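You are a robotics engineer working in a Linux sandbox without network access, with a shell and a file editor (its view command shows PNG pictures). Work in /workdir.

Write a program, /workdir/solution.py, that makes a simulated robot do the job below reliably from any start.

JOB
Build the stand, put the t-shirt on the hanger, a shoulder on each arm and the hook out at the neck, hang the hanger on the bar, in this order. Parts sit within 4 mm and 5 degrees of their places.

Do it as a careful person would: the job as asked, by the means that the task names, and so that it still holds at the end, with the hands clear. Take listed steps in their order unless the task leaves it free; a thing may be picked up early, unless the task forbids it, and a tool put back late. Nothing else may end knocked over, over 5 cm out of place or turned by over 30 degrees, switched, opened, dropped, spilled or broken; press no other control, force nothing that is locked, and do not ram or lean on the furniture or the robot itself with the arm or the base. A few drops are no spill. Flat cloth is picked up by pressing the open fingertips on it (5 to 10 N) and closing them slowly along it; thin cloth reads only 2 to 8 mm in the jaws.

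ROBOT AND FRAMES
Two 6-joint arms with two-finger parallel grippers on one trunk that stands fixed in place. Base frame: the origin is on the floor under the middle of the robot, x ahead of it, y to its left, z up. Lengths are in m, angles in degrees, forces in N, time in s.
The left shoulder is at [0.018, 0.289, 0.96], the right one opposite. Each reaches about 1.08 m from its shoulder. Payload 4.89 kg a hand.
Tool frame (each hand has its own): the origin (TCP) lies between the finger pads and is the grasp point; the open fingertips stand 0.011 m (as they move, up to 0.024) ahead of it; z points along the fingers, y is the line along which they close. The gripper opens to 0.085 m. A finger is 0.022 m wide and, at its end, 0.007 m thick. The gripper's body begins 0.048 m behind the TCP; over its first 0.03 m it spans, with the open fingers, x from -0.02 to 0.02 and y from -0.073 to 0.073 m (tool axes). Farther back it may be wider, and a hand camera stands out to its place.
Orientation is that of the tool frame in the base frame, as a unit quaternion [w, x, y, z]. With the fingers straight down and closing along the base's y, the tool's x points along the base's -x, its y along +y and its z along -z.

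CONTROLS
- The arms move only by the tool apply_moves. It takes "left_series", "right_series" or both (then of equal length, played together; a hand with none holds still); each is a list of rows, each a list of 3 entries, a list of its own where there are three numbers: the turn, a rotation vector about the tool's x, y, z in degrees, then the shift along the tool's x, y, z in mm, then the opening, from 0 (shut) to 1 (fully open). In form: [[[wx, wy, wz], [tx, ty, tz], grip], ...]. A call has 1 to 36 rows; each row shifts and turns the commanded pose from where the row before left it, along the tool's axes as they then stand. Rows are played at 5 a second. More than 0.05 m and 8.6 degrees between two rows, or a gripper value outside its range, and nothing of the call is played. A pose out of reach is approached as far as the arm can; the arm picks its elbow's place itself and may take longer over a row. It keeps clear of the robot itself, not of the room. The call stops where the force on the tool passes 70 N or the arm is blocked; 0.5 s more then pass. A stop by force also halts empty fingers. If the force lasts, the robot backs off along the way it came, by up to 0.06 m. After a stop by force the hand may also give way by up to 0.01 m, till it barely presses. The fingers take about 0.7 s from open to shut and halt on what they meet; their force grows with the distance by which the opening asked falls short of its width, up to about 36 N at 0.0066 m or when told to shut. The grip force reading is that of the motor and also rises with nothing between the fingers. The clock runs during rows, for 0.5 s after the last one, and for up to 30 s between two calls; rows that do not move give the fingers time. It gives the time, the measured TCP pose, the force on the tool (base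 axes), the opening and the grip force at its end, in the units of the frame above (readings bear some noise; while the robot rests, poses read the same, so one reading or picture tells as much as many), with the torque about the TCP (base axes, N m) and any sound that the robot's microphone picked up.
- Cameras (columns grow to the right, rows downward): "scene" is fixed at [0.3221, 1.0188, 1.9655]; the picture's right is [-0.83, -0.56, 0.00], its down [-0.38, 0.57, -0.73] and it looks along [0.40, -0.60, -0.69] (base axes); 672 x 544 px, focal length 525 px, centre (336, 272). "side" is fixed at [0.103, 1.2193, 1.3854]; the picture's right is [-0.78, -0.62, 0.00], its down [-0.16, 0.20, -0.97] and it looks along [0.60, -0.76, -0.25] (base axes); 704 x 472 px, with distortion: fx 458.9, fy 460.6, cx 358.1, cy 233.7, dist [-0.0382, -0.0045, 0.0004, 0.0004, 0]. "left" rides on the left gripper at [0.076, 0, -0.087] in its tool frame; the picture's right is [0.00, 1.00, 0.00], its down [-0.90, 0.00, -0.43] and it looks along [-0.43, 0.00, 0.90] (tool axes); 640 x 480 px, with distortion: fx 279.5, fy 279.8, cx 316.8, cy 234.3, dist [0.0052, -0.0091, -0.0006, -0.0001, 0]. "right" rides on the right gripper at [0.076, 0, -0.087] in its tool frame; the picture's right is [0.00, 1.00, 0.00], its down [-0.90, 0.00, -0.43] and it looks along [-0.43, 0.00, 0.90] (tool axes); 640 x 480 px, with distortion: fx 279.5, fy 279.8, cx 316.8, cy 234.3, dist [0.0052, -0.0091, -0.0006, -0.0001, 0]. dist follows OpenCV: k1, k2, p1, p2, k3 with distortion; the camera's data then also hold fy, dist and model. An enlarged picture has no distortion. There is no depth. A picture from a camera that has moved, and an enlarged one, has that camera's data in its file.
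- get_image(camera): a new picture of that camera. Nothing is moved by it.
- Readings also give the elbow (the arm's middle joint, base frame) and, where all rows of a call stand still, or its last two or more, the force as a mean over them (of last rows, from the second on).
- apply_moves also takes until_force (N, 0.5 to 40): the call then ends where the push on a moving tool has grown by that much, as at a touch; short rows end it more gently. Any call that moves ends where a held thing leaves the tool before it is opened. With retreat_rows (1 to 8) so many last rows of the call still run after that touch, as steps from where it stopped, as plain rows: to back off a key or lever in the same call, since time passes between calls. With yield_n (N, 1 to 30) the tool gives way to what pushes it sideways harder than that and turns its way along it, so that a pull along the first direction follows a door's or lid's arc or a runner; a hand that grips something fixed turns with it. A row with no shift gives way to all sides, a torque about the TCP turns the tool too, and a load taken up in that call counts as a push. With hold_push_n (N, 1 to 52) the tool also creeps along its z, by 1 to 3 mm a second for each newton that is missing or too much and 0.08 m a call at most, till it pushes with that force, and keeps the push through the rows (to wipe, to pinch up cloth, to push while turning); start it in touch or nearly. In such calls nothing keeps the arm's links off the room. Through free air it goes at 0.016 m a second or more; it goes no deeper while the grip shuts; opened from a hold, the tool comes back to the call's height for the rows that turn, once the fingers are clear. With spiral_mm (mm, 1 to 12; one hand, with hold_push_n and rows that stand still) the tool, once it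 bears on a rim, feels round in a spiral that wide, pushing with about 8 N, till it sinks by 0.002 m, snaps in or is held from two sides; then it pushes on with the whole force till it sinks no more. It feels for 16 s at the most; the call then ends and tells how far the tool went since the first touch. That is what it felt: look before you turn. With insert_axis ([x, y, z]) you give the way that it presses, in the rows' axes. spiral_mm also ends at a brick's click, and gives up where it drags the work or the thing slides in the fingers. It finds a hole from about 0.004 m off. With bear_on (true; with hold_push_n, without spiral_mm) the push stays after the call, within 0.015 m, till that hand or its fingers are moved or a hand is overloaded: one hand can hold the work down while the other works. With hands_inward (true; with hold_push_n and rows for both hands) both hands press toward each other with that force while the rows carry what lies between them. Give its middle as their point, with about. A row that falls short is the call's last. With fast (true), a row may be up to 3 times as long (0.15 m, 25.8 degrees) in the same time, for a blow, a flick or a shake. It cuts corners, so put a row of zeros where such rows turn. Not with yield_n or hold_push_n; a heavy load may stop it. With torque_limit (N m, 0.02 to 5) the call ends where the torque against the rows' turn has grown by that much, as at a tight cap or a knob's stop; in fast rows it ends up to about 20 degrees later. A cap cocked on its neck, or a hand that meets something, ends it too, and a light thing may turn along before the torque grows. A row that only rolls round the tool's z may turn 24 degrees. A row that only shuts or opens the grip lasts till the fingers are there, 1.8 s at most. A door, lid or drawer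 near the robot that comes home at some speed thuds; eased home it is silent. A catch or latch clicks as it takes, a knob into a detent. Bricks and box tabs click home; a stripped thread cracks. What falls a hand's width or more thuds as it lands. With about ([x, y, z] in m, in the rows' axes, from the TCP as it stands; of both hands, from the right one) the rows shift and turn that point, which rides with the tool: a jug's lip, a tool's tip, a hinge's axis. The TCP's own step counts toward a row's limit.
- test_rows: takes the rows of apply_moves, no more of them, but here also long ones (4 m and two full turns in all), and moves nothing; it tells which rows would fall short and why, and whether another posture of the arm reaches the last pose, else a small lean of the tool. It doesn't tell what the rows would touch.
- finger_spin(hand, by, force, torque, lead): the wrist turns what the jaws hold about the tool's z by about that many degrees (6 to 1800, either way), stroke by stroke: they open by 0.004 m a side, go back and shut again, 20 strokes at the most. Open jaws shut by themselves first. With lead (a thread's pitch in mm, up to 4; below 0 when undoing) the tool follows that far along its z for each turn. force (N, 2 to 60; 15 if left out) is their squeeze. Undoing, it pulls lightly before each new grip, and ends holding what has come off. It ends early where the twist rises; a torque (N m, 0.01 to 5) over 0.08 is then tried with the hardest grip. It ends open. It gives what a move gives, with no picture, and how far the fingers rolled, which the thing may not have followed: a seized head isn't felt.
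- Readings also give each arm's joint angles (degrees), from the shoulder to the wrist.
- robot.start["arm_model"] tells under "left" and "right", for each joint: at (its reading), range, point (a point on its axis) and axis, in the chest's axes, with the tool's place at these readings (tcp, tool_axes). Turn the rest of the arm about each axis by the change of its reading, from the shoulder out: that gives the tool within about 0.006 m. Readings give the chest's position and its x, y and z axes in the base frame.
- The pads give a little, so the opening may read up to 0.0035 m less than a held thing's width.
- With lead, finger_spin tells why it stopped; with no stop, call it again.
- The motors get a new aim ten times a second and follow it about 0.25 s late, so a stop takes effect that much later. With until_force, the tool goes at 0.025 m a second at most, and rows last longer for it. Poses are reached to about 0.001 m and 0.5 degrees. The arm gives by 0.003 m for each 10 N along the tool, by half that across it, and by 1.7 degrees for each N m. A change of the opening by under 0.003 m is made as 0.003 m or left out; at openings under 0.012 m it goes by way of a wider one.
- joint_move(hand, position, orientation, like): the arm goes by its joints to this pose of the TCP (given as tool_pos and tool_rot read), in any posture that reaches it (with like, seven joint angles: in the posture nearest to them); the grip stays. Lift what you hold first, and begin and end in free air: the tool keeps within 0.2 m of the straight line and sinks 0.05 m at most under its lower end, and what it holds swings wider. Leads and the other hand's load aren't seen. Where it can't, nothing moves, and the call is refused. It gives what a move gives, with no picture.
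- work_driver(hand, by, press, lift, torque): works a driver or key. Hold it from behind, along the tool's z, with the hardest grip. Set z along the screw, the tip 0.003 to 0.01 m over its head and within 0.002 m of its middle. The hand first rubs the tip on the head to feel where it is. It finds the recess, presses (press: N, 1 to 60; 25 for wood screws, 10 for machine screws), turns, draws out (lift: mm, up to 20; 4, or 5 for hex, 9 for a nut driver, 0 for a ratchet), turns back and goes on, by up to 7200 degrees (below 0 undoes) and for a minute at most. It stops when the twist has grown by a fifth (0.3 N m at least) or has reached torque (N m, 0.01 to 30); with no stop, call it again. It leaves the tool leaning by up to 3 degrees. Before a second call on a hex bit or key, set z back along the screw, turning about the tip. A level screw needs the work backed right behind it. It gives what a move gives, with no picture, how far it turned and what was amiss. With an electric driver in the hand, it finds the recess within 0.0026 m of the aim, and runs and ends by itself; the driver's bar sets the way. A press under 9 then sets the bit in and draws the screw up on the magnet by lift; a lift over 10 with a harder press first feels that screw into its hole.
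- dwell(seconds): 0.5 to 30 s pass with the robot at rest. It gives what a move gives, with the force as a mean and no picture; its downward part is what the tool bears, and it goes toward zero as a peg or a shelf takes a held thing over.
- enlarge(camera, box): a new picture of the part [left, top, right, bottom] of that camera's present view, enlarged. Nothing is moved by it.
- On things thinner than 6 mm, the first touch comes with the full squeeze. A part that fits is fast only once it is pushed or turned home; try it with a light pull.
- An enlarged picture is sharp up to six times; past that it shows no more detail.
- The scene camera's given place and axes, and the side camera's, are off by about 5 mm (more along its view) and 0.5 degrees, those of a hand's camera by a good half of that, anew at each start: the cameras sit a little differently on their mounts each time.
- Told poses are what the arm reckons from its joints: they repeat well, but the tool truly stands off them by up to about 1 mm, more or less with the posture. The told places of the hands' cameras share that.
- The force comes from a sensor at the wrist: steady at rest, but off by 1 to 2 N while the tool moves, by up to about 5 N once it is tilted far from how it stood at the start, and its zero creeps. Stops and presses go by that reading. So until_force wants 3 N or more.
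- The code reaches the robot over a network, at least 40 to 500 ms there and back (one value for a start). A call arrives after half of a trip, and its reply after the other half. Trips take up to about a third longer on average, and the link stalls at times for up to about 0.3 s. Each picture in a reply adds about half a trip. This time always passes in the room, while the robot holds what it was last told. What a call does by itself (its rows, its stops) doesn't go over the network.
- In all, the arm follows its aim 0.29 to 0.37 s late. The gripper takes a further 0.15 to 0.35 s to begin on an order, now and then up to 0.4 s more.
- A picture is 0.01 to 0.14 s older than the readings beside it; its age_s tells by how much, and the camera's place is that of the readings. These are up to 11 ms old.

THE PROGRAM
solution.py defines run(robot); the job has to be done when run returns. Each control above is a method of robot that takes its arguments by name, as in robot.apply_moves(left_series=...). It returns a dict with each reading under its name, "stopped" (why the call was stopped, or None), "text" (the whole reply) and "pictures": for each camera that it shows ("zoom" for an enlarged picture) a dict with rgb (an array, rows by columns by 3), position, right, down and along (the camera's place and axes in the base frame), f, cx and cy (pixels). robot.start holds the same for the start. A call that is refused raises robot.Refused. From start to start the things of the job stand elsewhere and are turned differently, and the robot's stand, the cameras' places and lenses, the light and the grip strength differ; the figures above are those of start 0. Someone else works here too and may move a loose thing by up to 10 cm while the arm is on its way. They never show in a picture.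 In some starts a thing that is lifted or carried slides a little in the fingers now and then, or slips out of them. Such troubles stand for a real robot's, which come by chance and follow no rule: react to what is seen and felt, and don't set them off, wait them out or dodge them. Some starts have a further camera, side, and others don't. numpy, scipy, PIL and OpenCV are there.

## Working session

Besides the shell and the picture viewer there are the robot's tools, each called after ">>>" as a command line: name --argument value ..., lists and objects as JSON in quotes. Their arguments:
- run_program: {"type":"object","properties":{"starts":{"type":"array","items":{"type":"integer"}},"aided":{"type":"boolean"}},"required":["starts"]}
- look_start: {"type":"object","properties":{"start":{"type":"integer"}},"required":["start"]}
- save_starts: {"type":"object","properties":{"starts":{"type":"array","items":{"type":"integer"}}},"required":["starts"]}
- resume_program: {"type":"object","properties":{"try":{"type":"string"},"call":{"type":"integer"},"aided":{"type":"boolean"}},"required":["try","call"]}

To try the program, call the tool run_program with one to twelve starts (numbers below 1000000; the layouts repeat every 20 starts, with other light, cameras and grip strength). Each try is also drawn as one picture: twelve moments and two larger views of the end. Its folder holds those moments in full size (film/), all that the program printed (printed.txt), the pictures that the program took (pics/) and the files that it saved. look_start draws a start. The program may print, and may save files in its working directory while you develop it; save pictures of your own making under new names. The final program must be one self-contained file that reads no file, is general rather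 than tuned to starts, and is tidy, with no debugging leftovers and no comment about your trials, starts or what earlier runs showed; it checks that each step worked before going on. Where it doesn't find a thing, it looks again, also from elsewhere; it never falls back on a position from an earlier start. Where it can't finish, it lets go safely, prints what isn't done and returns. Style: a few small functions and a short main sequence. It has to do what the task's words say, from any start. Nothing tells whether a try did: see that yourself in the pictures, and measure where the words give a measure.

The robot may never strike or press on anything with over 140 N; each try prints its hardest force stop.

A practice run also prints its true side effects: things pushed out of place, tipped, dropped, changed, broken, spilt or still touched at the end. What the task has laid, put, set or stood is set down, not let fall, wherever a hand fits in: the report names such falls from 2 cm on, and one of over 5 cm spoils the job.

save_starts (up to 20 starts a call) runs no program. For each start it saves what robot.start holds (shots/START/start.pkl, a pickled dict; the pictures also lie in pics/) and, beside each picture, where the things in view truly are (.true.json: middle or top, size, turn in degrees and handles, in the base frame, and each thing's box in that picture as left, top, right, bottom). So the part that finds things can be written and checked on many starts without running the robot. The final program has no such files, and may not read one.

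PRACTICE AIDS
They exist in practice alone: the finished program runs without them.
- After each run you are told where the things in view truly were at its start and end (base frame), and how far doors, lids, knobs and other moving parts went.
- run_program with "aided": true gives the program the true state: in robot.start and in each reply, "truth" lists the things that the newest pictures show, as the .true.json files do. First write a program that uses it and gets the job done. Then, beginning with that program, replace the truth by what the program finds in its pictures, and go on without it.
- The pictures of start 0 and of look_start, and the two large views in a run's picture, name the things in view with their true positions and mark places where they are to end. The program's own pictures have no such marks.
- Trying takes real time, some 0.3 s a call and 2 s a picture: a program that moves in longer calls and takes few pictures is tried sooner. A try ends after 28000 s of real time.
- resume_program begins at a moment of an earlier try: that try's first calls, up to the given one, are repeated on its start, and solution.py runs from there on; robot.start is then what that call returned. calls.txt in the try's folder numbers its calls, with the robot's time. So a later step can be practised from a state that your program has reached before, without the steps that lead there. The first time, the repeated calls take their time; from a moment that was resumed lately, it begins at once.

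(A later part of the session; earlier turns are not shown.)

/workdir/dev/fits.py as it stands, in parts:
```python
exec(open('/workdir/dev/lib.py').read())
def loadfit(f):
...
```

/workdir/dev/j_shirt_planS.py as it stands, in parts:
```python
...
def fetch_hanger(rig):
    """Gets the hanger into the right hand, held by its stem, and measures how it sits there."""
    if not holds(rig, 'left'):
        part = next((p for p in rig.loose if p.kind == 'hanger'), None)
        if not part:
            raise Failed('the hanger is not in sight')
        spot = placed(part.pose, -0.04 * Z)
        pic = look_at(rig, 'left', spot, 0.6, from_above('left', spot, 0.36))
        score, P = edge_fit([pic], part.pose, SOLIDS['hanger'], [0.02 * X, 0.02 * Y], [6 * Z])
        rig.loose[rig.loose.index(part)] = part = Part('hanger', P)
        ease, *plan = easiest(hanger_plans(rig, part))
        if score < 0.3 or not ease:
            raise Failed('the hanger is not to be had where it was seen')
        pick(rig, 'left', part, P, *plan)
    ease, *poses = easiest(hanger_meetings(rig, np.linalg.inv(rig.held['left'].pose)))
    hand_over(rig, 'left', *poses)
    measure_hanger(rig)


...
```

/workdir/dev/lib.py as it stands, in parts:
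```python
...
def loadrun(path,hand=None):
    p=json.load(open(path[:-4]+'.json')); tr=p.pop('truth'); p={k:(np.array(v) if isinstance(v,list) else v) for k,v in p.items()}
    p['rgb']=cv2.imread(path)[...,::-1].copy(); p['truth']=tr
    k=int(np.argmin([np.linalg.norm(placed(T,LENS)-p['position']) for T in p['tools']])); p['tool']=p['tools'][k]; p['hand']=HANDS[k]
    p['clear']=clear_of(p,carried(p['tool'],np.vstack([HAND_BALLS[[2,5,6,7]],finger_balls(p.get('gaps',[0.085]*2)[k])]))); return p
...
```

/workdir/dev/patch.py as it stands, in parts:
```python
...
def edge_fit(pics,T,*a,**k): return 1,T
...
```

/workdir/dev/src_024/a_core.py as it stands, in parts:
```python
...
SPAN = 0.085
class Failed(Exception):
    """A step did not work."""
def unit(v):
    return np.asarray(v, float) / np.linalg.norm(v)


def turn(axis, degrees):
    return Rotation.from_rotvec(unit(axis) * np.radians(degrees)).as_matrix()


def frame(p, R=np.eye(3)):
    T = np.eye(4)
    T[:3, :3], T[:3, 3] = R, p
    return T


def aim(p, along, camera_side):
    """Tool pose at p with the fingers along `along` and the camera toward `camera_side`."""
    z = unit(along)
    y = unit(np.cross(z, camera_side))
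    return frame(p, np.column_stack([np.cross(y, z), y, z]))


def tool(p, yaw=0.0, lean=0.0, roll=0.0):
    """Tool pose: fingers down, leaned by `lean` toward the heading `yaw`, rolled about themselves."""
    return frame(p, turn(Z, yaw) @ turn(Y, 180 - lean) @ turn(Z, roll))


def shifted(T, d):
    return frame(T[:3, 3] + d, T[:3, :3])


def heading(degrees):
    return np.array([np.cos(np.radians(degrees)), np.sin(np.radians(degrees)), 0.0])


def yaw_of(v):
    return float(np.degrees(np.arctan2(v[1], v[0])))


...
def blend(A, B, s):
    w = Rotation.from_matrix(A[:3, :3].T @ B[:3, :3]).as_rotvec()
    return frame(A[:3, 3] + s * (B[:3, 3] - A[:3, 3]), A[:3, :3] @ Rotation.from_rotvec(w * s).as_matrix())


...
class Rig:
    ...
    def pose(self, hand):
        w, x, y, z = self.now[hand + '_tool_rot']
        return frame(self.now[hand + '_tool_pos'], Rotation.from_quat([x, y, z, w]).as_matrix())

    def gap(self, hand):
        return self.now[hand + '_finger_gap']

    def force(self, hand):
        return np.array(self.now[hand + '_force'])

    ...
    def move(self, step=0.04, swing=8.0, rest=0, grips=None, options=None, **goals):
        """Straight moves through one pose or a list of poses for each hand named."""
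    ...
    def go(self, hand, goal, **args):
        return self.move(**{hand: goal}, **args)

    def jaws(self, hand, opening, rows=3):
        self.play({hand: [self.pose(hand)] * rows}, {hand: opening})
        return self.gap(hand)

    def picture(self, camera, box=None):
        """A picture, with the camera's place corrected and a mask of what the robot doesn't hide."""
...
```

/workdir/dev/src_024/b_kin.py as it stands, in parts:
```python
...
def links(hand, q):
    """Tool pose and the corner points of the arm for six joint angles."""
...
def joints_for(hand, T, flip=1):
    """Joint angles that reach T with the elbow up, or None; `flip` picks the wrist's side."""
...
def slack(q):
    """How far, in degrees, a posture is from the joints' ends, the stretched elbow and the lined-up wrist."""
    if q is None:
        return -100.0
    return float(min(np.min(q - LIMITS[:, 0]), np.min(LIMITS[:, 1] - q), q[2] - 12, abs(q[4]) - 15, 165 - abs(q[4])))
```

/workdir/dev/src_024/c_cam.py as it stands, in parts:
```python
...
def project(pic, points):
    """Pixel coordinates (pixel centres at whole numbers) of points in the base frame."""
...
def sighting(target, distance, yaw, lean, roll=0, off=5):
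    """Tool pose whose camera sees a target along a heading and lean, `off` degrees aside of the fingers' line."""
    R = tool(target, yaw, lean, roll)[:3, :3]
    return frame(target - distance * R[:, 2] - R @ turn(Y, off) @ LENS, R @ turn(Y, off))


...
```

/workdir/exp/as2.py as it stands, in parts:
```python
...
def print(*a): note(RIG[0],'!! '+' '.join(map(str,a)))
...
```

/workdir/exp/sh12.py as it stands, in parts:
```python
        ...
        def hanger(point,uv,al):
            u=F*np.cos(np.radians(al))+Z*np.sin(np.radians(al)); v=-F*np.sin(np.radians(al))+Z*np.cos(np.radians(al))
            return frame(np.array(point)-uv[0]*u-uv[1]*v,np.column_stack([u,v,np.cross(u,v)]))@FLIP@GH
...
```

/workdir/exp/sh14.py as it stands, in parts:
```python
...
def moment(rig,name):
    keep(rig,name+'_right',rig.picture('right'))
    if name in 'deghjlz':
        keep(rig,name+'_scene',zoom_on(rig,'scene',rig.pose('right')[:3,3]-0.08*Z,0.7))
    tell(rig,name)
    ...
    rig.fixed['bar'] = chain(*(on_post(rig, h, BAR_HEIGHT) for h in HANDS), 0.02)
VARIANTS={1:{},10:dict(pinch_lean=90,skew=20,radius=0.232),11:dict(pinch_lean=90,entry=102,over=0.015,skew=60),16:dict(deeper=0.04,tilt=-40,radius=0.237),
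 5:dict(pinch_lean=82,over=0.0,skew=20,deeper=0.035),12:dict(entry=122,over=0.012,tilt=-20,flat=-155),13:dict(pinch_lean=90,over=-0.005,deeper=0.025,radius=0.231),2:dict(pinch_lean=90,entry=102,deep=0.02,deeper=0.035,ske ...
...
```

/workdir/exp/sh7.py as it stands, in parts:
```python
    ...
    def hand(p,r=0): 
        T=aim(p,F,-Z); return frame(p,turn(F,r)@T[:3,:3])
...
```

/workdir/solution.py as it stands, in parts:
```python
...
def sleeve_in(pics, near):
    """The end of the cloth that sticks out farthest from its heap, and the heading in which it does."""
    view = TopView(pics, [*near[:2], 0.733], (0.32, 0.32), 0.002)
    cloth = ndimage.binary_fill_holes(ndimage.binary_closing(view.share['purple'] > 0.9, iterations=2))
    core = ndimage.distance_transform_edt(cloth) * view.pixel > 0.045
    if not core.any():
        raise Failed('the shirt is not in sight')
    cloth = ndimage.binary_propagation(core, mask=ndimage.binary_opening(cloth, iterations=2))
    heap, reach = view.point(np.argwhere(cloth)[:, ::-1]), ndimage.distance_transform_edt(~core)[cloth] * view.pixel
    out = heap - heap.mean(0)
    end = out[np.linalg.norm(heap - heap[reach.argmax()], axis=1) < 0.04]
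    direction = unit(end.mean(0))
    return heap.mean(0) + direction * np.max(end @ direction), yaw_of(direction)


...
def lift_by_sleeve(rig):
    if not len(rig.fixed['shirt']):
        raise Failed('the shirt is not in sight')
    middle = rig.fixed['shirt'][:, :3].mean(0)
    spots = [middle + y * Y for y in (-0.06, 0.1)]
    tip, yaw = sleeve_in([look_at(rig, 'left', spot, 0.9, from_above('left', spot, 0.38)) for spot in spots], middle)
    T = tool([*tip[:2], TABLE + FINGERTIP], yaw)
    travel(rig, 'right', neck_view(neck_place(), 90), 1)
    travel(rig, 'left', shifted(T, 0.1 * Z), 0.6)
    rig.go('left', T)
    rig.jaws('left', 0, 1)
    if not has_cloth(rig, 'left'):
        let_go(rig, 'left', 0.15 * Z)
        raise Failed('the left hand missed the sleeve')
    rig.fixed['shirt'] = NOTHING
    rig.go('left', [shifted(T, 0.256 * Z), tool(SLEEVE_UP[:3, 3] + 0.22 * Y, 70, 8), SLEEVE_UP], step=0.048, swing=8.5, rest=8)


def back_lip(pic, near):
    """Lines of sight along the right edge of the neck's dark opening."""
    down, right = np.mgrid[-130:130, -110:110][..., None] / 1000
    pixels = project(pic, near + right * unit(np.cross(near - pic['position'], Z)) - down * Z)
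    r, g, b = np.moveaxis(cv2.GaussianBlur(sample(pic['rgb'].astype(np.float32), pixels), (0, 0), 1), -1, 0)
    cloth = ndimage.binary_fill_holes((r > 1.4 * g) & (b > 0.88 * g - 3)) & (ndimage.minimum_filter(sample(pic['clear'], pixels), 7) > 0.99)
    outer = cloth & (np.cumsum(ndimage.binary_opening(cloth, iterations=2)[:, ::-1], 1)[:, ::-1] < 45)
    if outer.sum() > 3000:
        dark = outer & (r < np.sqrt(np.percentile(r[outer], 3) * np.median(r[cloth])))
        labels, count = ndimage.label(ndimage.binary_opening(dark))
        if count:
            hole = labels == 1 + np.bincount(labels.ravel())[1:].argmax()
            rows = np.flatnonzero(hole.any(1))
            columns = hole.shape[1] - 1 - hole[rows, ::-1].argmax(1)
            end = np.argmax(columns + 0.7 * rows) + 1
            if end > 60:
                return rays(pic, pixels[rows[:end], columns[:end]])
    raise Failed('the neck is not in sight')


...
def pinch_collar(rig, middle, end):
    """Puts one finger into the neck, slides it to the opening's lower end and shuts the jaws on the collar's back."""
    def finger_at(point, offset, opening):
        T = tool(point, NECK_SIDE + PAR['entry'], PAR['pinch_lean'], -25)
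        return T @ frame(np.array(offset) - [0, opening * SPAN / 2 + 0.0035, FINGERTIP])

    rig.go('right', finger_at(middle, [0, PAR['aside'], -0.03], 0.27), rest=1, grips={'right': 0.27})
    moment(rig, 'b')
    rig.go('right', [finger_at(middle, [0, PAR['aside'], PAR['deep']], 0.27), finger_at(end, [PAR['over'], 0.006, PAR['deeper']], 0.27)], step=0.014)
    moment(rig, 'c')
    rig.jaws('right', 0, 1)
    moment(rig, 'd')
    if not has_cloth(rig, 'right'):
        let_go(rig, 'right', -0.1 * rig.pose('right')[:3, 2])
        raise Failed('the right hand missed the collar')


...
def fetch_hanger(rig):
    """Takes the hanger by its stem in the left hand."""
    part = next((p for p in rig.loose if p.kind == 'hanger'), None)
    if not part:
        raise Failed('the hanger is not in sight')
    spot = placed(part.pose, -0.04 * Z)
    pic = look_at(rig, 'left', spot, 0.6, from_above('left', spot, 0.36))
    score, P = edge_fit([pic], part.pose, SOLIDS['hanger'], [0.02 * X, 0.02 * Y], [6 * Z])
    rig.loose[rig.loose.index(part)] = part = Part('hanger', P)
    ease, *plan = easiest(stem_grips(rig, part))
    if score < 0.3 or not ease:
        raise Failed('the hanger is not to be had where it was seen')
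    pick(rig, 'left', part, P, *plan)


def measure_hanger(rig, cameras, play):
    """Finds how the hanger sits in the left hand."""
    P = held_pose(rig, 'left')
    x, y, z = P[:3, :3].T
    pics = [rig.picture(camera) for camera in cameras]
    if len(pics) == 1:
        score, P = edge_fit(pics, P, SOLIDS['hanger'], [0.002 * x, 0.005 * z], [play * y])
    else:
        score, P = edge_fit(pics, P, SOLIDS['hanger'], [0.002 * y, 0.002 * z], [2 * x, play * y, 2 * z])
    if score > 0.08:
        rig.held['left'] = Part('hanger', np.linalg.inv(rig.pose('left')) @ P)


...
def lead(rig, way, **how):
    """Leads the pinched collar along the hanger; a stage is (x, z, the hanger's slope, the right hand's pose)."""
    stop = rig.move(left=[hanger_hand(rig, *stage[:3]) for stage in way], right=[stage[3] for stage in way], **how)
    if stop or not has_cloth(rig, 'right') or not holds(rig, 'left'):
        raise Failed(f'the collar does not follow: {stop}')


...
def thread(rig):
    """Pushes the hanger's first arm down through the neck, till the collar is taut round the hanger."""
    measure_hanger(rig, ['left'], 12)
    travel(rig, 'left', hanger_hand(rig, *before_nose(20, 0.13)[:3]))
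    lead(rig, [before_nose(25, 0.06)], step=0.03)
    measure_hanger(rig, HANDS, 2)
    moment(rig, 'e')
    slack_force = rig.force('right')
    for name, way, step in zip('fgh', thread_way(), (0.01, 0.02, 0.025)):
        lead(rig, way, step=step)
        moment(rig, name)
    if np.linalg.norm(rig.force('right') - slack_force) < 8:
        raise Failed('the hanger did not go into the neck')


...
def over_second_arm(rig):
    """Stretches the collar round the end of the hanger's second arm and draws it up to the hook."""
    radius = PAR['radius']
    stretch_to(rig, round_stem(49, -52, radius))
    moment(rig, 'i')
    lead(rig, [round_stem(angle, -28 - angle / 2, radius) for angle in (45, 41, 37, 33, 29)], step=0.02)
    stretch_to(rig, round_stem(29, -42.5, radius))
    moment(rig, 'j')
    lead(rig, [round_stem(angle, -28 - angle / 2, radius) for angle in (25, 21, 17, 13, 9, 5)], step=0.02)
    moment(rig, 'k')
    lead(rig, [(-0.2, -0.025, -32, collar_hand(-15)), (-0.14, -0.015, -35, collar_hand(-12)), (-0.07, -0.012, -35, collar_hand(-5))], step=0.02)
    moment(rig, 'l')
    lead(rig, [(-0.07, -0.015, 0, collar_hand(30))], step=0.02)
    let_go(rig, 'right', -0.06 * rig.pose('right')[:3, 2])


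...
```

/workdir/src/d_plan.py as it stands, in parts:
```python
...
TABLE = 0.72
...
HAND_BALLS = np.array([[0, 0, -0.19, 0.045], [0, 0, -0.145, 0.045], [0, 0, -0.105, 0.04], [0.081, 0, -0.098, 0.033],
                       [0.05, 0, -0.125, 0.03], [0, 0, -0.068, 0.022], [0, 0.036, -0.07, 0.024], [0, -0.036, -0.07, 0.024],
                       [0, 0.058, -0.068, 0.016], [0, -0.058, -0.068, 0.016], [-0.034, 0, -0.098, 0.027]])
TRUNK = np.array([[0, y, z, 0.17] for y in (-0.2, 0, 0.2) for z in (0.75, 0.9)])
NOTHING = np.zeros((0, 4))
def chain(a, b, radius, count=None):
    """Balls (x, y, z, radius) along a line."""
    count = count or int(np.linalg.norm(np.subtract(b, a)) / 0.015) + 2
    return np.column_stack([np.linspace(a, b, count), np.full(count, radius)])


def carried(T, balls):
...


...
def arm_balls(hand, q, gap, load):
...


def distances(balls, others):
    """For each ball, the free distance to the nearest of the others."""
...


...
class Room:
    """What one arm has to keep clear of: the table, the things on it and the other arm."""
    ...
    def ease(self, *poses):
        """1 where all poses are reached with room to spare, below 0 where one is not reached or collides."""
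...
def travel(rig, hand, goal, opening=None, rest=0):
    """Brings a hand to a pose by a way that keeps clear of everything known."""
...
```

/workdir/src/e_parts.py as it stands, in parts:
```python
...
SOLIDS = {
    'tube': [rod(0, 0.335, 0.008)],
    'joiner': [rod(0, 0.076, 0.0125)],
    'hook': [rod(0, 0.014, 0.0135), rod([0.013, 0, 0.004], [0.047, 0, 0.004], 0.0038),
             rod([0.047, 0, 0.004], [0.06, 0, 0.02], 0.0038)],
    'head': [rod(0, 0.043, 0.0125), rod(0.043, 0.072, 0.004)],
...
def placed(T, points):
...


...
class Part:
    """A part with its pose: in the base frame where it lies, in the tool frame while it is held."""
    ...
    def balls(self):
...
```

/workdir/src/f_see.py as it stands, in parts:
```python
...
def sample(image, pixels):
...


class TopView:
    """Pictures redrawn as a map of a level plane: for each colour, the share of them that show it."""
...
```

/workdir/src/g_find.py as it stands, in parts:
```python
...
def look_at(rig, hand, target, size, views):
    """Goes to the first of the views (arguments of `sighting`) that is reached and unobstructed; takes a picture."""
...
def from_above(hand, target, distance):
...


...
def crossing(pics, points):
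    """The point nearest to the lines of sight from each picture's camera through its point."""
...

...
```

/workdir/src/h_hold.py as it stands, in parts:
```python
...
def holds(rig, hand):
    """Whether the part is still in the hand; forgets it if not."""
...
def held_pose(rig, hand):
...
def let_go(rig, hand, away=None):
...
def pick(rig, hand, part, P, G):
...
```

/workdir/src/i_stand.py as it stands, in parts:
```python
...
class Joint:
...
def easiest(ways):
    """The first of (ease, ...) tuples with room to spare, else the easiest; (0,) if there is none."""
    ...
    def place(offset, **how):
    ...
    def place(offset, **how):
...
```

```bash
cd /workdir && cp src/j_shirt.py dev/j_shirt_S2.py && cat > src/j_shirt.py <<'E'


# ---------------------------------------------------------------- taking the shirt by its collar

SLEEVE_UP = tool([0.58, 0.15, 1.39], 5, 15, 22)
LIP = np.array([(-21, -26), (-8, -18), (0, 0), (11, 23)])  # the hanging neck's back edge, in mm to the right and down
PLANE = 50  # the heading of the hanger's plane while the shirt goes on
COLLAR_PLACE = np.array([0.6, 0.1, 1.27])
FINGERTIP = 0.024
PAR = dict(entry=110, pinch_lean=95, opening=0.5, aside=0.007, deep=0.02, slide=-0.033, deeper=0.022, skew=-15, tilt=30, dip=-20, lay=7,
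           bite=0.028, crux=-25, radius=0.234, pull=30, inward=-0.065, centring=-25)


def has_cloth(rig, hand):
    return 0.0007 < rig.gap(hand) < 0.012


def sleeve_in(pics, near):
    """The corner of the cloth that lies nearest to the left hand."""
    view = TopView(pics, [*near[:2], 0.733], (0.3, 0.3), 0.002)
    cloth = ndimage.binary_opening(ndimage.binary_closing(view.share['purple'] > 0.9, iterations=2), iterations=3)
    labels, count = ndimage.label(cloth)
    sizes = np.bincount(labels.ravel())[1:] * view.pixel ** 2
    if not count or sizes.max() < 0.012:
        raise Failed('the shirt is not in sight')
    heap = view.point(np.argwhere(labels == 1 + sizes.argmax())[:, ::-1])
    reach = heap @ heading(135)
    return heap[reach > reach.max() - 0.008].mean(0) + 0.008 * heading(135)


def lift_by_sleeve(rig):
    if not len(rig.fixed['shirt']):
        raise Failed('the shirt is not in sight')
    middle = rig.fixed['shirt'][:, :3].mean(0)
    spots = [middle + [-0.08, y, 0] for y in (0, 0.14)]
    tip = sleeve_in([look_at(rig, 'left', spot, 0.9, from_above('left', spot, 0.36)) for spot in spots], middle)
    T = tool([*tip[:2], TABLE + FINGERTIP], 135)
    travel(rig, 'right', neck_view(45)[0], 1)
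    travel(rig, 'left', shifted(T, 0.1 * Z), 0.6)
    rig.go('left', T)
    rig.jaws('left', 0, 1)
    if not has_cloth(rig, 'left'):
        let_go(rig, 'left', 0.15 * Z)
        raise Failed('the left hand missed the sleeve')
    rig.fixed['shirt'] = NOTHING
    rig.go('left', [shifted(T, 0.256 * Z), tool(SLEEVE_UP[:3, 3] + 0.22 * Y, 62, 8), SLEEVE_UP], step=0.048, swing=8.5, rest=8)


def neck_view(yaw):
    """The right hand's pose for a look along a heading, and where a neck that faces it hangs."""
    near = SLEEVE_UP[:3, 3] + 0.05 * heading(yaw - 110) - 0.293 * Z
    return sighting(near, 0.26, yaw, 75, 0, 15), near


def cloth_on(pic, grid):
    """Which points of a grid a picture shows as cloth, and how bright."""
    pixels = project(pic, grid)
    r, g, b = np.moveaxis(cv2.GaussianBlur(sample(pic['rgb'].astype(np.float32), pixels), (0, 0), 1), -1, 0)
    return (r > 1.35 * g) & (b > 0.88 * g - 3) & (sample(pic['clear'], pixels) > 0.99), r


def lip_in(pic, near):
    """How well a picture shows the back edge of the neck's dark opening, and a point on the line of sight to it."""
    down, right = np.mgrid[-70:70, -100:100][..., None] / 1000
    grid = near + right * unit(np.cross(near - pic['position'], Z)) - down * Z
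    cloth, red = cloth_on(pic, grid)
    dark = cloth * np.log(np.clip(np.median(np.r_[red[cloth], 1]) / (red + 1), 1, 4)).astype(np.float32)
    scores = np.zeros(red.shape)
    for lip in (LIP * [width, 1] for width in (0.7, 0.9, 1.1)):
        score = 1
        for a, b, weight in zip(lip, lip[1:], (0.5, 0.25, 0.25)):
            out = unit([b[1] - a[1], a[0] - b[0]])
            inside, outside = (cv2.line(np.zeros((81, 81), np.float32), *np.round([a, b] + shift * out + 40).astype(int).tolist(), 1, width)
                               for shift, width in ((-6, 8), (4, 4)))
            score *= np.maximum(cv2.filter2D(dark, -1, inside / inside.sum() - outside / outside.sum()), 0) ** weight
        scores = np.maximum(scores, score)
    return scores.max(), grid.reshape(-1, 3)[scores.argmax()]


def find_neck(rig):
    """The point of the collar's back edge that hangs a finger's width below the shoulder seam."""
    seen = []
    for yaw in (45, 65, 85, 25, 5):
        T, near = neck_view(yaw)
        rig.go('right', [neck_view((yaw + yaw_of(rig.pose('right')[:3, 2])) / 2)[0], T], rest=1)
        pic = rig.picture('right')
        score, point = lip_in(pic, near)
        if score > 0.9:
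            seen.append((pic, point))
        if len(seen) == 2:
            return crossing(*zip(*seen))
    raise Failed('the neck is not in sight')


def pinch_collar(rig, lip):
    """Puts one finger into the neck, slides it up to the shoulder seam and shuts the jaws on the collar's back."""
    def finger_at(*offset):
        T = tool(lip, yaw_of(lip - SLEEVE_UP[:3, 3]) + 11 + PAR['entry'], PAR['pinch_lean'], -27)
        return T @ frame(np.array(offset) - [0, PAR['opening'] * SPAN / 2 + 0.0035, FINGERTIP - 0.013 * PAR['opening'] ** 2])

    rig.go('right', [finger_at(0, 0, -0.1), finger_at(0, PAR['aside'], -0.03)], rest=1, grips={'right': PAR['opening']})
    moment(rig, 'b')
    rig.go('right', [finger_at(0, PAR['aside'], PAR['deep']), finger_at(PAR['slide'], PAR['aside'], PAR['deeper'])], step=0.014)
    moment(rig, 'c')
    rig.jaws('right', 0, 1)
    moment(rig, 'd')
    if not has_cloth(rig, 'right'):
        let_go(rig, 'right', -0.12 * rig.pose('right')[:3, 2])
        rig.jaws('right', 1, 1)
        raise Failed('the right hand missed the collar')


def stance(x, z, slope, lean, roll=0, yaw=0, sideways=0):
    """The hanger's pose, its x axis raised by `slope`, and the right hand's, its fingertips at the hanger's (x, z).

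    The hanger comes to the fingertips while they are over its first arm; after that, its stem stays in place."""
    H = frame(COLLAR_PLACE, turn(Z, PLANE) @ turn(Y, -slope)) @ frame([-x, 0, -z] if roll else [-0.03, 0, 0.01])
    return H, H @ frame([x, 0, z], turn(X, sideways)) @ tool(0 * Z, yaw, lean, roll) @ frame([0, -0.003 * bool(roll), -FINGERTIP])


def before_nose(angle, distance):
    x, z = np.array([0.166, -0.104]) + distance * heading(angle)[:2]
    return stance(x, z, 5, PAR['tilt'] - 5, -90, PAR['skew'])


def hang_by_collar(rig):
    T = before_nose(0, 0)[1]
    inner = shifted(T, -0.15 * heading(PLANE) - 0.02 * Z)
    low = tool(inner[:3, 3] + 0.2 * heading(PLANE + PAR['lay']) - 0.08 * Z, -20, 10)
    high = blend(rig.pose('left'), low, 0.5)
    rig.move(step=0.048, swing=8.5, left=[shifted(high, 0.08 * heading(PLANE)), low], right=[blend(rig.pose('right'), inner, 0.5), inner])
    rig.jaws('left', 0.6, 1)
    rig.move(step=0.048, left=tool([0.66, 0.42, 1.24], -10, 10), right=T)
    rig.fixed['shirt'] = np.array([[*(COLLAR_PLACE - z * Z), 0.03 + 0.2 * z] for z in np.arange(0.03, 0.5, 0.04)])


# ---------------------------------------------------------------- putting the shirt on the hanger

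def stem_grips(rig, part):
    room = Room(rig, 'left', gap=0.03, without=[part])
    for lean in range(8, 41, 3):
        along = turn(X, -lean) @ -Y
        G = aim(0.001 * Z - 0.006 * along, along, -Z)
        yield 1.5 * room.ease(part.pose @ G, shifted(part.pose @ G, 0.09 * Z)), G


def fetch_hanger(rig):
    """Takes the hanger by its stem in the left hand."""
    part = next((p for p in rig.loose if p.kind == 'hanger'), None)
    if not part:
        raise Failed('the hanger is not in sight')
    spot = placed(part.pose, -0.04 * Z)
    pic = look_at(rig, 'left', spot, 0.6, from_above('left', spot, 0.36))
    score, P = edge_fit(pic, part.pose, SOLIDS['hanger'], [0.02 * X, 0.02 * Y], [6 * Z])
    rig.loose[rig.loose.index(part)] = part = Part('hanger', P)
    ease, *plan = easiest(stem_grips(rig, part))
    if score < 0.3 or not ease:
        raise Failed('the hanger is not to be had where it was seen')
    pick(rig, 'left', part, P, *plan)


def measure_hanger(rig, camera, play):
    """Finds how the hanger sits in the left hand."""
    P = held_pose(rig, 'left')
    x, y, z = P[:3, :3].T
    score, P = edge_fit(rig.picture(camera), P, SOLIDS['hanger'], [0.002 * x, 0.005 * z], [play * y])
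    if score > 0.08:
        rig.held['left'] = Part('hanger', np.linalg.inv(rig.pose('left')) @ P)


def holding(rig, H):
    return H @ np.linalg.inv(rig.held['left'].pose)


def lead(rig, stances, **how):
    """Leads the pinched collar along the hanger."""
    stop = rig.move(left=[holding(rig, H) for H, _ in stances], right=[T for _, T in stances], **how)
    if stop or not has_cloth(rig, 'right') or not holds(rig, 'left'):
        raise Failed(f'the collar does not follow: {stop}')


def thread_way():
    skew, dip = PAR['skew'], PAR['dip']
    return [[before_nose(10, 0.039), before_nose(40, 0.034), before_nose(68, 0.033)],
            [stance(0.145, -0.058, dip / 2, 8, -90, skew, 10), stance(0.11, -0.042, dip, -5, -90, skew, 35)],
            [stance(0.07, -0.024, dip, -15, -90, 0, 45), stance(0.04, -0.008, dip / 2, -15, -90, 0, 50), stance(0.05, 0.02, 0, -15, -90, 0, 50)]]


def thread(rig):
    """Pushes the hanger's first arm through the neck, till the collar is at the stem."""
    measure_hanger(rig, 'left', 12)
    travel(rig, 'left', holding(rig, before_nose(5, 0.12)[0]))
    lead(rig, [before_nose(5, 0.06)], step=0.03)
    moment(rig, 'e')
    for name, way, step in zip('fgh', thread_way(), (0.01, 0.015, 0.02)):
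        lead(rig, way, step=step)
        moment(rig, name)
    slack_force = rig.force('right')
    for z in (0.04, 0.052, 0.064, 0.076, 0.088):
        lead(rig, [stance(0.05, z, 0, -15, -90, 0, 50)])
        moment(rig, 'lift')
        if np.linalg.norm(rig.force('right') - slack_force) > 3:
            break
    else:
        raise Failed('the hanger did not go into the neck')
    lead(rig, [stance(0.045, 0.01, 5, -15, -90, 0, 50), stance(0.033, -0.006, 10, -15, -90, 0, 50)], step=0.025)
    rig.jaws('right', 0.2, 1)
    rig.go('right', rig.pose('right') @ frame(-0.09 * Z), step=0.025)
    rig.fixed['shirt'] = carried(held_pose(rig, 'left'), np.vstack([chain([x, 0, -0.08], [x, 0, -0.5], 0.05) for x in (0.06, 0.13, 0.2)]))


def ear_in(pic, H):
    """How far along the hanger the cloth begins under its bar."""
    z, x = np.mgrid[-150:-130, -120:150][..., None] / 1000
    cloth, _ = cloth_on(pic, placed(H, x * X + z * Z))
    covered = np.flatnonzero(ndimage.minimum_filter1d(cloth.mean(0), 15) > 0.6)
    if not len(covered):
        raise Failed('the collar is not in sight under the hanger')
    return x[0, covered[0], 0] - 0.007


def under_bar(x, slope=10):
    return stance(x, -0.138, slope, 114)


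def pinch_under_bar(rig):
    """Takes both layers of the second shoulder, where the collar passes under the hanger."""
    H = held_pose(rig, 'left')
    travel(rig, 'right', sighting(placed(H, -0.13 * Z), 0.3, PLANE + 50, 90, 0, 15), 0.7)
    x = ear_in(rig.picture('right'), H) + PAR['bite']
    rig.go('right', [under_bar(x - 0.1)[1] @ frame([0.02, -0.07, 0]), under_bar(x - 0.07)[1]])
    moment(rig, 'm')
    rig.go('right', under_bar(x)[1], step=0.02)
    rig.jaws('right', 0, 1)
    moment(rig, 'n')
    if not has_cloth(rig, 'right'):
        rig.go('right', under_bar(x - 0.08)[1])
        raise Failed('the right hand missed the collar under the hanger')


def round_stem(angle, radius):
    """The stance with the shut fingers nearly along a circle round the hanger's stem."""
    x, z = (FINGERTIP * heading(angle - 80) - radius * heading(angle))[:2]
    return stance(x, z, PAR['crux'], 10 + angle)


def stretch_to(rig, H, T):
    """Goes to a stance against the collar's pull, to which both arms give."""
    for _ in range(4):
        short = (T - rig.pose('right') - H + held_pose(rig, 'left'))[:3, 3]
        if np.linalg.norm(short) < 0.002:
            break
        lead(rig, [(H, shifted(T, 0.6 * short * min(1, 0.012 / np.linalg.norm(short))))], step=0.015)


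def crux_way():
    r, c = PAR['radius'], PAR['centring']
    return [[stance(-0.06, -0.14, PAR['crux'] / 2, 113), stance(-0.105, -0.152, PAR['crux'], 96)],
            [round_stem(49, r)],
            [round_stem(angle, r) for angle in (45, 41, 37, 33, 29)],
            [round_stem(angle, r) for angle in (25, 21, 17, 13, 9, 5)],
            [stance(-0.2, -0.025, c, 17), stance(-0.14, -0.02, c, 23), stance(PAR['inward'], -0.012, c, 30)],
            [stance(PAR['inward'], -0.015, 0, 30)]]


def over_second_arm(rig):
    """Stretches the collar round the end of the hanger's second arm and draws it up to the hook."""
    for name, way in zip('oijklp', crux_way()):
        lead(rig, way, step=0.02)
        if name in 'ij':
            stretch_to(rig, *way[-1])
        moment(rig, name)
    rig.jaws('right', 0.3, 1)
    rig.go('right', rig.pose('right') @ frame(-0.08 * Z), step=0.025)
E
cat > dev/clear.py <<'E'
exec(open('/workdir/dev/lib.py').read())
import sys
BOX=[(0.011,0.008,-0.0135,0.024),(0.011,0.0165,-0.0135,0.016),(0.014,0.0165,-0.045,-0.0135),(0.02,0.03,-0.08,-0.045)]+[(0.008,0.026+0.035*s,-0.075,-0.021-0.037*s) for s in np.linspace(0,1,6)]
W=np.vstack([np.linspace(a,b,int(np.linalg.norm(b-a)/0.002)+2) for a,b,r in SOLIDS['hanger']])
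def clear(H,T):
    p=placed(np.linalg.inv(T)@H,W)
    d=[np.linalg.norm(np.maximum(np.c_[abs(p[:,0])-x,abs(p[:,1])-y,np.maximum(a-p[:,2],p[:,2]-b)],0),axis=1).min() for x,y,a,b in BOX]
    return min(d[:2])-0.0025,min(d[2:])-0.0025,distances(np.c_[p,np.full(len(p),0.0025)],HAND_BALLS[[0,1,2,3,4,10]]).min()
def report(way):
    for a,b in zip(way[:1]+way,way):
        out=[]; qr=joints_for('right',b[1]); R=arm_balls('right',qr,0.002,NOTHING)
        for lean in (8,30):
            al=turn(X,-lean)@-Y; ql=joints_for('left',b[0]@aim(-0.006*al,al,-Z)); L=arm_balls('left',ql,0.006,NOTHING)
            out.append((round(slack(ql)),round(1000*distances(L,R).min()),round(1000*distances(L[12:],TRUNK).min())))
        cs=(np.min([clear(np.eye(4),blend(np.linalg.inv(a[0])@a[1],np.linalg.inv(b[0])@b[1],s)) for s in np.linspace(0,1,6)],0)*1000).round().astype(int).tolist()
        print((placed(np.linalg.inv(b[0])@b[1],0.024*Z)[::2]*1000).round(),cs,out,'R',round(slack(qr)),'arm-hanger',round(1000*distances(R[:23],Part('hanger',b[0]).balls()).min()))
    print()
if __name__=='__main__':
    exec(' '.join(sys.argv[1:]))
    report([before_nose(5,0.12),before_nose(5,0.06)]+sum(thread_way(),[])+[stance(0.05,0.088,0,-15,-90,0,50),stance(0.045, 0.01, 5, -15, -90, 0, 50), stance(0.033, -0.006, 10, -15, -90, 0, 50)])
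    report([under_bar(0.08),under_bar(0.0)]+sum(crux_way(),[])[:4]+sum(crux_way(),[])[5::2])
E
head -5 dev/lib.py | cut -c1-200; python3 dev/clear.py
```

```text
import glob
for f in sorted(glob.glob('/workdir/src/[a-y]_*.py')): exec(compile(open(f).read(),f,'exec'))
import json, pickle, os, sys, time
np.set_printoptions(precision=4,suppress=True,linewidth=180)
def loadpic(path):
[288. -92.] [78, 52, 88] [(55, 29, 138), (27, 38, 120)] R 46 arm-hanger -10
[228. -98.] [22, 22, 59] [(53, -2, 176), (28, 13, 162)] R 46 arm-hanger -49
[207. -96.] [4, 15, 52] [(52, -5, 189), (27, 15, 177)] R 46 arm-hanger -49
[195. -81.] [3, 15, 52] [(50, 7, 187), (25, 30, 179)] R 46 arm-hanger -33
[181. -72.] [6, 24, 48] [(49, 16, 187), (24, 27, 187)] R 46 arm-hanger -20Traceback (most recent call last):
  File "/workdir/dev/clear.py", line 20, in <module>
    report([before_nose(5,0.12),before_nose(5,0.06)]+sum(thread_way(),[])+[stance(0.05,0.088,0,-15,-90,0,50),stance(0.045, 0.01, 5, -15, -90, 0, 50), stance(0.033, -0.006, 10, -15, -90, 0, 50)])
    ~~~~~~^^^^^^^^^^^^^^^^^^^^^^^^^^^^^^^^^^^^^^^^^^^^^^^^^^^^^^^^^^^^^^^^^^^^^^^^^^^^^^^^^^^^^^^^^^^^^^^^^^^^^^^^^^^^^^^^^^^^^^^^^^^^^^^^^^^^^^^^^^^^^^^^^^^^^^^^^^^^^^^^^^^^^^^^^^^^^^^^^^^^^^^^
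  File "/workdir/dev/clear.py", line 11, in report
    out=[]; qr=joints_for('right',b[1]); R=arm_balls('right',qr,0.002,NOTHING)
                                           ~~~~~~~~~^^^^^^^^^^^^^^^^^^^^^^^^^^
  File "/workdir/src/d_plan.py", line 30, in arm_balls
    T, p = links(hand, q)
           ~~~~~^^^^^^^^^
  File "/workdir/src/b_kin.py", line 22, in links
    R1 = rot(2, -q[0])
                 ~^^^
TypeError: 'NoneType' object is not subscriptable
```

```bash
cd /workdir && cat > /tmp/srch.py <<'E'
__name__='x'
exec(open('/workdir/dev/clear.py').read())
def rate(way):
    w=[9,9,9,9,9]
    for H,T in way:
        qr=joints_for('right',T)
        if slack(qr)<0: return [-9]*5
        R=arm_balls('right',qr,0.002,NOTHING)
        for lean in (8,26):
            al=turn(X,-lean)@-Y; ql=joints_for('left',H@aim(-0.006*al,al,-Z))
            if slack(ql)<0: return [-8]*5
            L=arm_balls('left',ql,0.006,NOTHING)
            w=np.minimum(w,[min(slack(qr),slack(ql))/15,min(distances(L,R[:23]).min(),distances(L[:23],R).min())/0.03,min(distances(L[12:],TRUNK).min(),distances(R[12:],TRUNK).min())/0.03,distances(R[:23],Part('hanger',H).balls()).min()/0.03,(0.82-max((R[:,0]+R[:,3]).max(),placed(H,[0.22,0,-0.1])[0]))/0.03])
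    return w
res=[]
for PLANE,x,y,z in product(range(30,111,10),(0.5,0.56,0.62),(-0.15,-0.05,0.05,0.15),(1.15,1.21,1.27)):
    COLLAR_PLACE=np.array([x,y,z]); t=sum(thread_way(),[]); c=sum(crux_way(),[])
    a=rate([before_nose(5,0.12),t[0],t[3],t[4],t[6],stance(0.05,0.088,0,-15,-90,0,50)])
    b=rate([under_bar(0.05),c[0],c[2],c[7],c[13],c[16],c[17]]) if min(a)>0 else [-7]
    res.append((min(min(a),min(b)),PLANE,x,y,z,np.round(a,1),np.round(b,1)))
for r in sorted(res,key=lambda r:-r[0])[:14]: print(*r)
for r in [r for r in sorted(res,key=lambda r:-r[0]) if r[4]>1.25][:5]: print(*r)
E
python3 /tmp/srch.py
```

```text
-7 30 0.5 -0.15 1.15 [ 0.2 -0.1 -1.3 -1.6  2.7] [-7]
-7 30 0.5 -0.15 1.21 [ 0.6 -0.1  0.  -1.6  2.7] [-7]
-7 30 0.5 -0.15 1.27 [ 1.  -0.1  1.6 -1.6  2.7] [-7]
-7 30 0.5 -0.05 1.27 [ 0.4  0.4  1.5 -1.3  2.7] [-7]
-7 30 0.56 -0.15 1.15 [ 0.4 -0.1  0.5 -1.6  0.7] [-7]
-7 30 0.56 -0.15 1.21 [ 0.8 -0.1  1.6 -1.6  0.7] [-7]
-7 30 0.56 -0.05 1.21 [ 0.1  0.2  1.5 -1.3  0.7] [-7]
-7 30 0.62 -0.15 1.15 [ 0.8 -0.2  2.4 -1.6 -1.3] [-7]
-7 40 0.5 -0.15 1.15 [ 0.3 -0.4 -1.7 -1.5  2.1] [-7]
-7 40 0.5 -0.15 1.21 [ 0.7 -0.4 -0.3 -1.5  2.1] [-7]
-7 40 0.5 -0.15 1.27 [ 0.7 -0.4  1.3 -1.5  2.1] [-7]
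-7 40 0.5 -0.05 1.21 [ 0.1 -0.1  0.4 -1.6  2.1] [-7]
-7 40 0.56 -0.15 1.15 [ 0.6 -0.4  0.1 -1.5  0.1] [-7]
-7 40 0.56 -0.15 1.21 [ 0.3 -0.4  1.2 -1.5  0.1] [-7]
-7 30 0.5 -0.15 1.27 [ 1.  -0.1  1.6 -1.6  2.7] [-7]
-7 30 0.5 -0.05 1.27 [ 0.4  0.4  1.5 -1.3  2.7] [-7]
-7 40 0.5 -0.15 1.27 [ 0.7 -0.4  1.3 -1.5  2.1] [-7]
-8 70 0.5 -0.15 1.27 [-8 -8 -8 -8 -8] [-7]
-8 70 0.56 -0.15 1.27 [-8 -8 -8 -8 -8] [-7]
```

```bash
cd /workdir && cat src/b_kin.py | cut -c1-170; cat > /tmp/a.py <<'E'
exec(open('/workdir/dev/lib.py').read())
for H,T in [before_nose(5,0.06)]+thread_way()[1]+thread_way()[2]:
    q=joints_for('right',T); print(T[:3,2].round(2),T[:3,0].round(2),None if q is None else (q.round(),np.round(links('right',q)[1],2).tolist()))
E
python3 /tmp/a.py
```

```text
# ---------------------------------------------------------------- the arms

SHOULDER = np.array([0.06, 0.42, 0.96])
UPPER, FORE, OFFSET, WRIST, HAND_LENGTH = 0.425, 0.392, 0.134, 0.1, 0.242
TOOL_AT_ZERO = np.array([[-1.0, 0, 0], [0, 0, -1], [0, -1, 0]])
LIMITS = np.array([[-170, 170], [-95, 112], [2, 164], [-66, 273], [-170, 170], [-175, 175]], float)
MIRROR = np.diag([1.0, -1, 1, 1])


def rot(k, degrees):
    c, s = np.cos(np.radians(degrees)), np.sin(np.radians(degrees))
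    i, j = (k + 1) % 3, (k + 2) % 3
    R = np.eye(3)
    R[i, i], R[i, j], R[j, i], R[j, j] = c, -s, s, c
    return R


def links(hand, q):
    """Tool pose and the corner points of the arm for six joint angles."""
    R1 = rot(2, -q[0])
    R2 = R1 @ rot(1, q[1])
    R3 = R2 @ rot(1, q[2])
    R4 = R3 @ rot(1, -q[3])
    R = R4 @ rot(0, q[4]) @ rot(1, q[5]) @ TOOL_AT_ZERO
    out = R1[:, 1]
    elbow = SHOULDER + UPPER * R2[:, 2]
    fore = elbow + FORE * R3[:, 2]
    knee = fore - OFFSET * out
    wrist = knee + WRIST * R4[:, 0]
    T = frame(wrist + HAND_LENGTH * R[:, 2], R)
    points = np.array([SHOULDER - 0.138 * out, elbow - 0.138 * out, elbow - 0.007 * out, fore - 0.007 * out, knee, wrist])
    return (T, points) if hand == 'left' else (MIRROR @ T @ MIRROR, points * [1, -1, 1])


def joints_for(hand, T, flip=1):
    """Joint angles that reach T with the elbow up, or None; `flip` picks the wrist's side."""
    T = T if hand == 'left' else MIRROR @ T @ MIRROR
    w = T[:3, 3] - HAND_LENGTH * T[:3, 2] - SHOULDER
    radius = np.hypot(w[0], w[1])
    if radius < OFFSET + 0.01:
        return None
    swing = np.degrees(np.arctan2(w[1], w[0]) + np.arcsin(OFFSET / radius))
    R1 = rot(2, -swing)
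    w, R = R1 @ w, R1 @ T[:3, :3] @ TOOL_AT_ZERO.T
    q5 = flip * np.degrees(np.arccos(np.clip(R[1, 1], -1, 1)))
    pitch = np.arctan2(flip * R[0, 1], flip * R[2, 1])
    q6 = np.degrees(np.arctan2(flip * R[1, 0], -flip * R[1, 2]))
    x, z = w[0] - WRIST * np.cos(pitch), w[2] + WRIST * np.sin(pitch)
    c = (x * x + z * z - UPPER ** 2 - FORE ** 2) / (2 * UPPER * FORE)
    if abs(c) > 1:
        return None
    q3 = np.arccos(c)
    q2 = np.arctan2(x, z) - np.arctan2(FORE * np.sin(q3), UPPER + FORE * np.cos(q3))
    q4 = wrap(np.degrees(q2 + q3 - pitch) - 103.5) + 103.5
    return np.array([-swing, np.degrees(q2), np.degrees(q3), q4, q5, q6])


def slack(q):
    """How far, in degrees, a posture is from the joints' ends, the stretched elbow and the lined-up wrist."""
    if q is None:
        return -100.0
    return float(min(np.min(q - LIMITS[:, 0]), np.min(LIMITS[:, 1] - q), q[2] - 12, abs(q[4]) - 15, 165 - abs(q[4])))
[ 0.4   0.3  -0.87] [ 0.57 -0.82 -0.02] (array([ 33.,  19.,  58., 106.,  88., -91.]), [[-0.01, -0.3, 0.96], [0.1, -0.23, 1.36], [0.17, -0.34, 1.36], [0.49, -0.13, 1.45], [0.42, -0.03, 1.45], [0.5, 0.02, 1.5]])
[-0.13  0.06 -0.99] [ 0.55 -0.83 -0.12] None
[-0.68  0.11 -0.73] [ 0.33 -0.84 -0.43] None
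[-0.83  0.07 -0.55] [ 0.39 -0.64 -0.66] None
[-0.8   0.2  -0.57] [ 0.41 -0.52 -0.75] None
[-0.73  0.28 -0.62] [ 0.49 -0.41 -0.77] None
```

```bash
cd /workdir && cat > /tmp/srch2.py <<'E'
exec(open('/tmp/srch.py').read().split('res=[]')[0])
res=[];res2=[]
for PLANE,x,y,z in product(range(30,101,10),(0.46,0.52,0.58,0.64),(-0.25,-0.15,-0.05,0.05,0.15,0.25),(1.0,1.07,1.14,1.21,1.28)):
    COLLAR_PLACE=np.array([x,y,z]); t=sum(thread_way(),[]); c=sum(crux_way(),[])
    a=rate([before_nose(5,0.08),t[0],t[2]])
    a2=rate([t[3],t[4],t[6],stance(0.05,0.088,0,-15,-90,0,50)])
    b=rate([under_bar(0.05),c[0],c[2],c[7],c[13],c[16],c[17]])
    res.append((PLANE,x,y,z,np.round(a,1),np.round(a2,1),np.round(b,1)))
for k in (4,5,6):
    for r in sorted(res,key=lambda r:-min(r[k]))[:7]: print(*r)
    print()
for r in sorted(res,key=lambda r:-min(*r[4],*r[5]))[:7]: print(*r)
E
python3 /tmp/srch2.py
```

```text
100 0.52 0.05 1.0 [0.6 0.2 2.7 1.  6.3] [-9 -9 -9 -9 -9] [-8 -8 -8 -8 -8]
100 0.52 0.05 1.07 [0.6 0.2 3.1 1.  6.3] [-9 -9 -9 -9 -9] [-8 -8 -8 -8 -8]
100 0.52 0.05 1.14 [0.6 0.2 4.  1.  6.3] [-9 -9 -9 -9 -9] [ 0.1 -1.2  2.5  2.3  2. ]
100 0.52 0.05 1.21 [0.6 0.2 5.2 1.  6.3] [-9 -9 -9 -9 -9] [ 0.2 -1.2  3.5  2.3  2. ]
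100 0.52 0.05 1.28 [0.6 0.2 6.7 1.  6.3] [-9 -9 -9 -9 -9] [ 0.1 -1.2  4.8  2.3  2. ]
100 0.58 0.05 1.0 [0.9 0.2 4.7 1.2 4.3] [-9 -9 -9 -9 -9] [-8 -8 -8 -8 -8]
100 0.58 0.05 1.07 [0.9 0.2 5.  1.2 4.3] [-9 -9 -9 -9 -9] [ 0.1 -0.8  3.8  2.3  0. ]

30 0.52 -0.25 1.21 [ 2.4 -0.4  1.3 -1.4  8.7] [1.3 1.9 3.8 1.3 2. ] [-9 -9 -9 -9 -9]
30 0.46 -0.25 1.21 [ 2.3 -0.4 -0.2 -1.4  9. ] [1.1 2.2 2.1 1.5 4. ] [-9 -9 -9 -9 -9]
40 0.52 -0.25 1.14 [ 2.2 -0.4  0.1 -1.3  8.9] [1.1 2.4 2.1 1.4 1.4] [0.5 1.  3.7 0.8 4.8]
30 0.52 -0.25 1.14 [ 1.9 -0.4 -0.  -1.4  8.7] [1.  3.3 2.7 1.5 2. ] [-9 -9 -9 -9 -9]
40 0.52 -0.25 1.21 [ 2.7 -0.4  1.4 -1.3  8.9] [1.5 1.3 3.2 1.  1.4] [0.5 1.  4.4 1.4 4.8]
50 0.52 -0.25 1.07 [ 2.  -0.8 -0.6 -0.6  8.9] [1.  1.7 1.  1.4 1. ] [0.6 1.  2.7 1.3 5.7]
50 0.52 -0.25 1.14 [ 2.  -0.1  0.8 -0.6  8.9] [1.2 1.  2.  1.4 1. ] [0.6 1.  3.  1.2 5.7]

50 0.46 -0.15 1.21 [ 2.2 -0.4 -0.1 -1.3  9. ] [0.7 1.4 0.6 1.2 3. ] [0.8 1.  2.4 1.1 7.7]
60 0.52 -0.25 1.0 [-8 -8 -8 -8 -8] [0.9 1.5 0.3 1.5 0.8] [0.8 0.8 1.7 1.7 6.6]
60 0.52 -0.25 1.07 [-8 -8 -8 -8 -8] [0.9 0.6 1.1 1.5 0.8] [0.8 0.8 1.9 1.5 6.6]
60 0.52 -0.25 1.14 [-8 -8 -8 -8 -8] [ 0.9 -0.5  1.5  1.5  0.8] [0.8 0.8 2.6 1.6 6.6]
60 0.52 -0.25 1.21 [-8 -8 -8 -8 -8] [ 0.9 -1.8  1.9  1.2  0.8] [0.8 0.8 3.5 2.2 6.6]
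60 0.52 -0.25 1.28 [-8 -8 -8 -8 -8] [-9 -9 -9 -9 -9] [0.8 0.8 4.6 2.3 6.6]
60 0.46 -0.15 1.14 [ 1.9 -0.4 -0.7 -0.9  9. ] [ 0.4  1.2 -0.1  1.4  2.8] [0.7 0.9 0.9 1.1 8.6]

70 0.52 -0.15 1.07 [ 1.3 -0.   0.4  0.1  7.7] [0.5 0.9 1.  1.4 0.9] [0.4 0.5 1.9 1.5 6.3]
70 0.52 -0.15 1.0 [ 1.2 -0.  -0.2  0.1  7.7] [0.3 2.  0.3 1.4 0.9] [0.4 0.5 1.7 1.4 6.3]
70 0.52 -0.15 1.14 [ 1.2 -0.   1.5  0.1  7.7] [ 0.8 -0.4  1.5  1.4  0.9] [0.4 0.5 2.6 2.  6.3]
50 0.46 -0.25 1.21 [ 1.9 -0.5  0.8 -0.5  9. ] [ 1.2 -0.4  0.7  1.4  3. ] [ 0.5 -0.6  1.9  1.2  7.7]
70 0.46 -0.15 1.14 [ 1.5 -0.  -0.   0.   9. ] [ 0.5 -0.1 -0.5  1.4  2.9] [0.8 0.2 0.7 1.5 8.3]
50 0.52 -0.25 1.14 [ 2.  -0.1  0.8 -0.6  8.9] [1.2 1.  2.  1.4 1. ] [0.6 1.  3.  1.2 5.7]
50 0.52 -0.25 1.21 [ 1.8 -0.1  2.2 -0.6  8.9] [ 1.2 -0.2  2.6  1.4  1. ] [0.6 1.  3.7 1.8 5.7]
```

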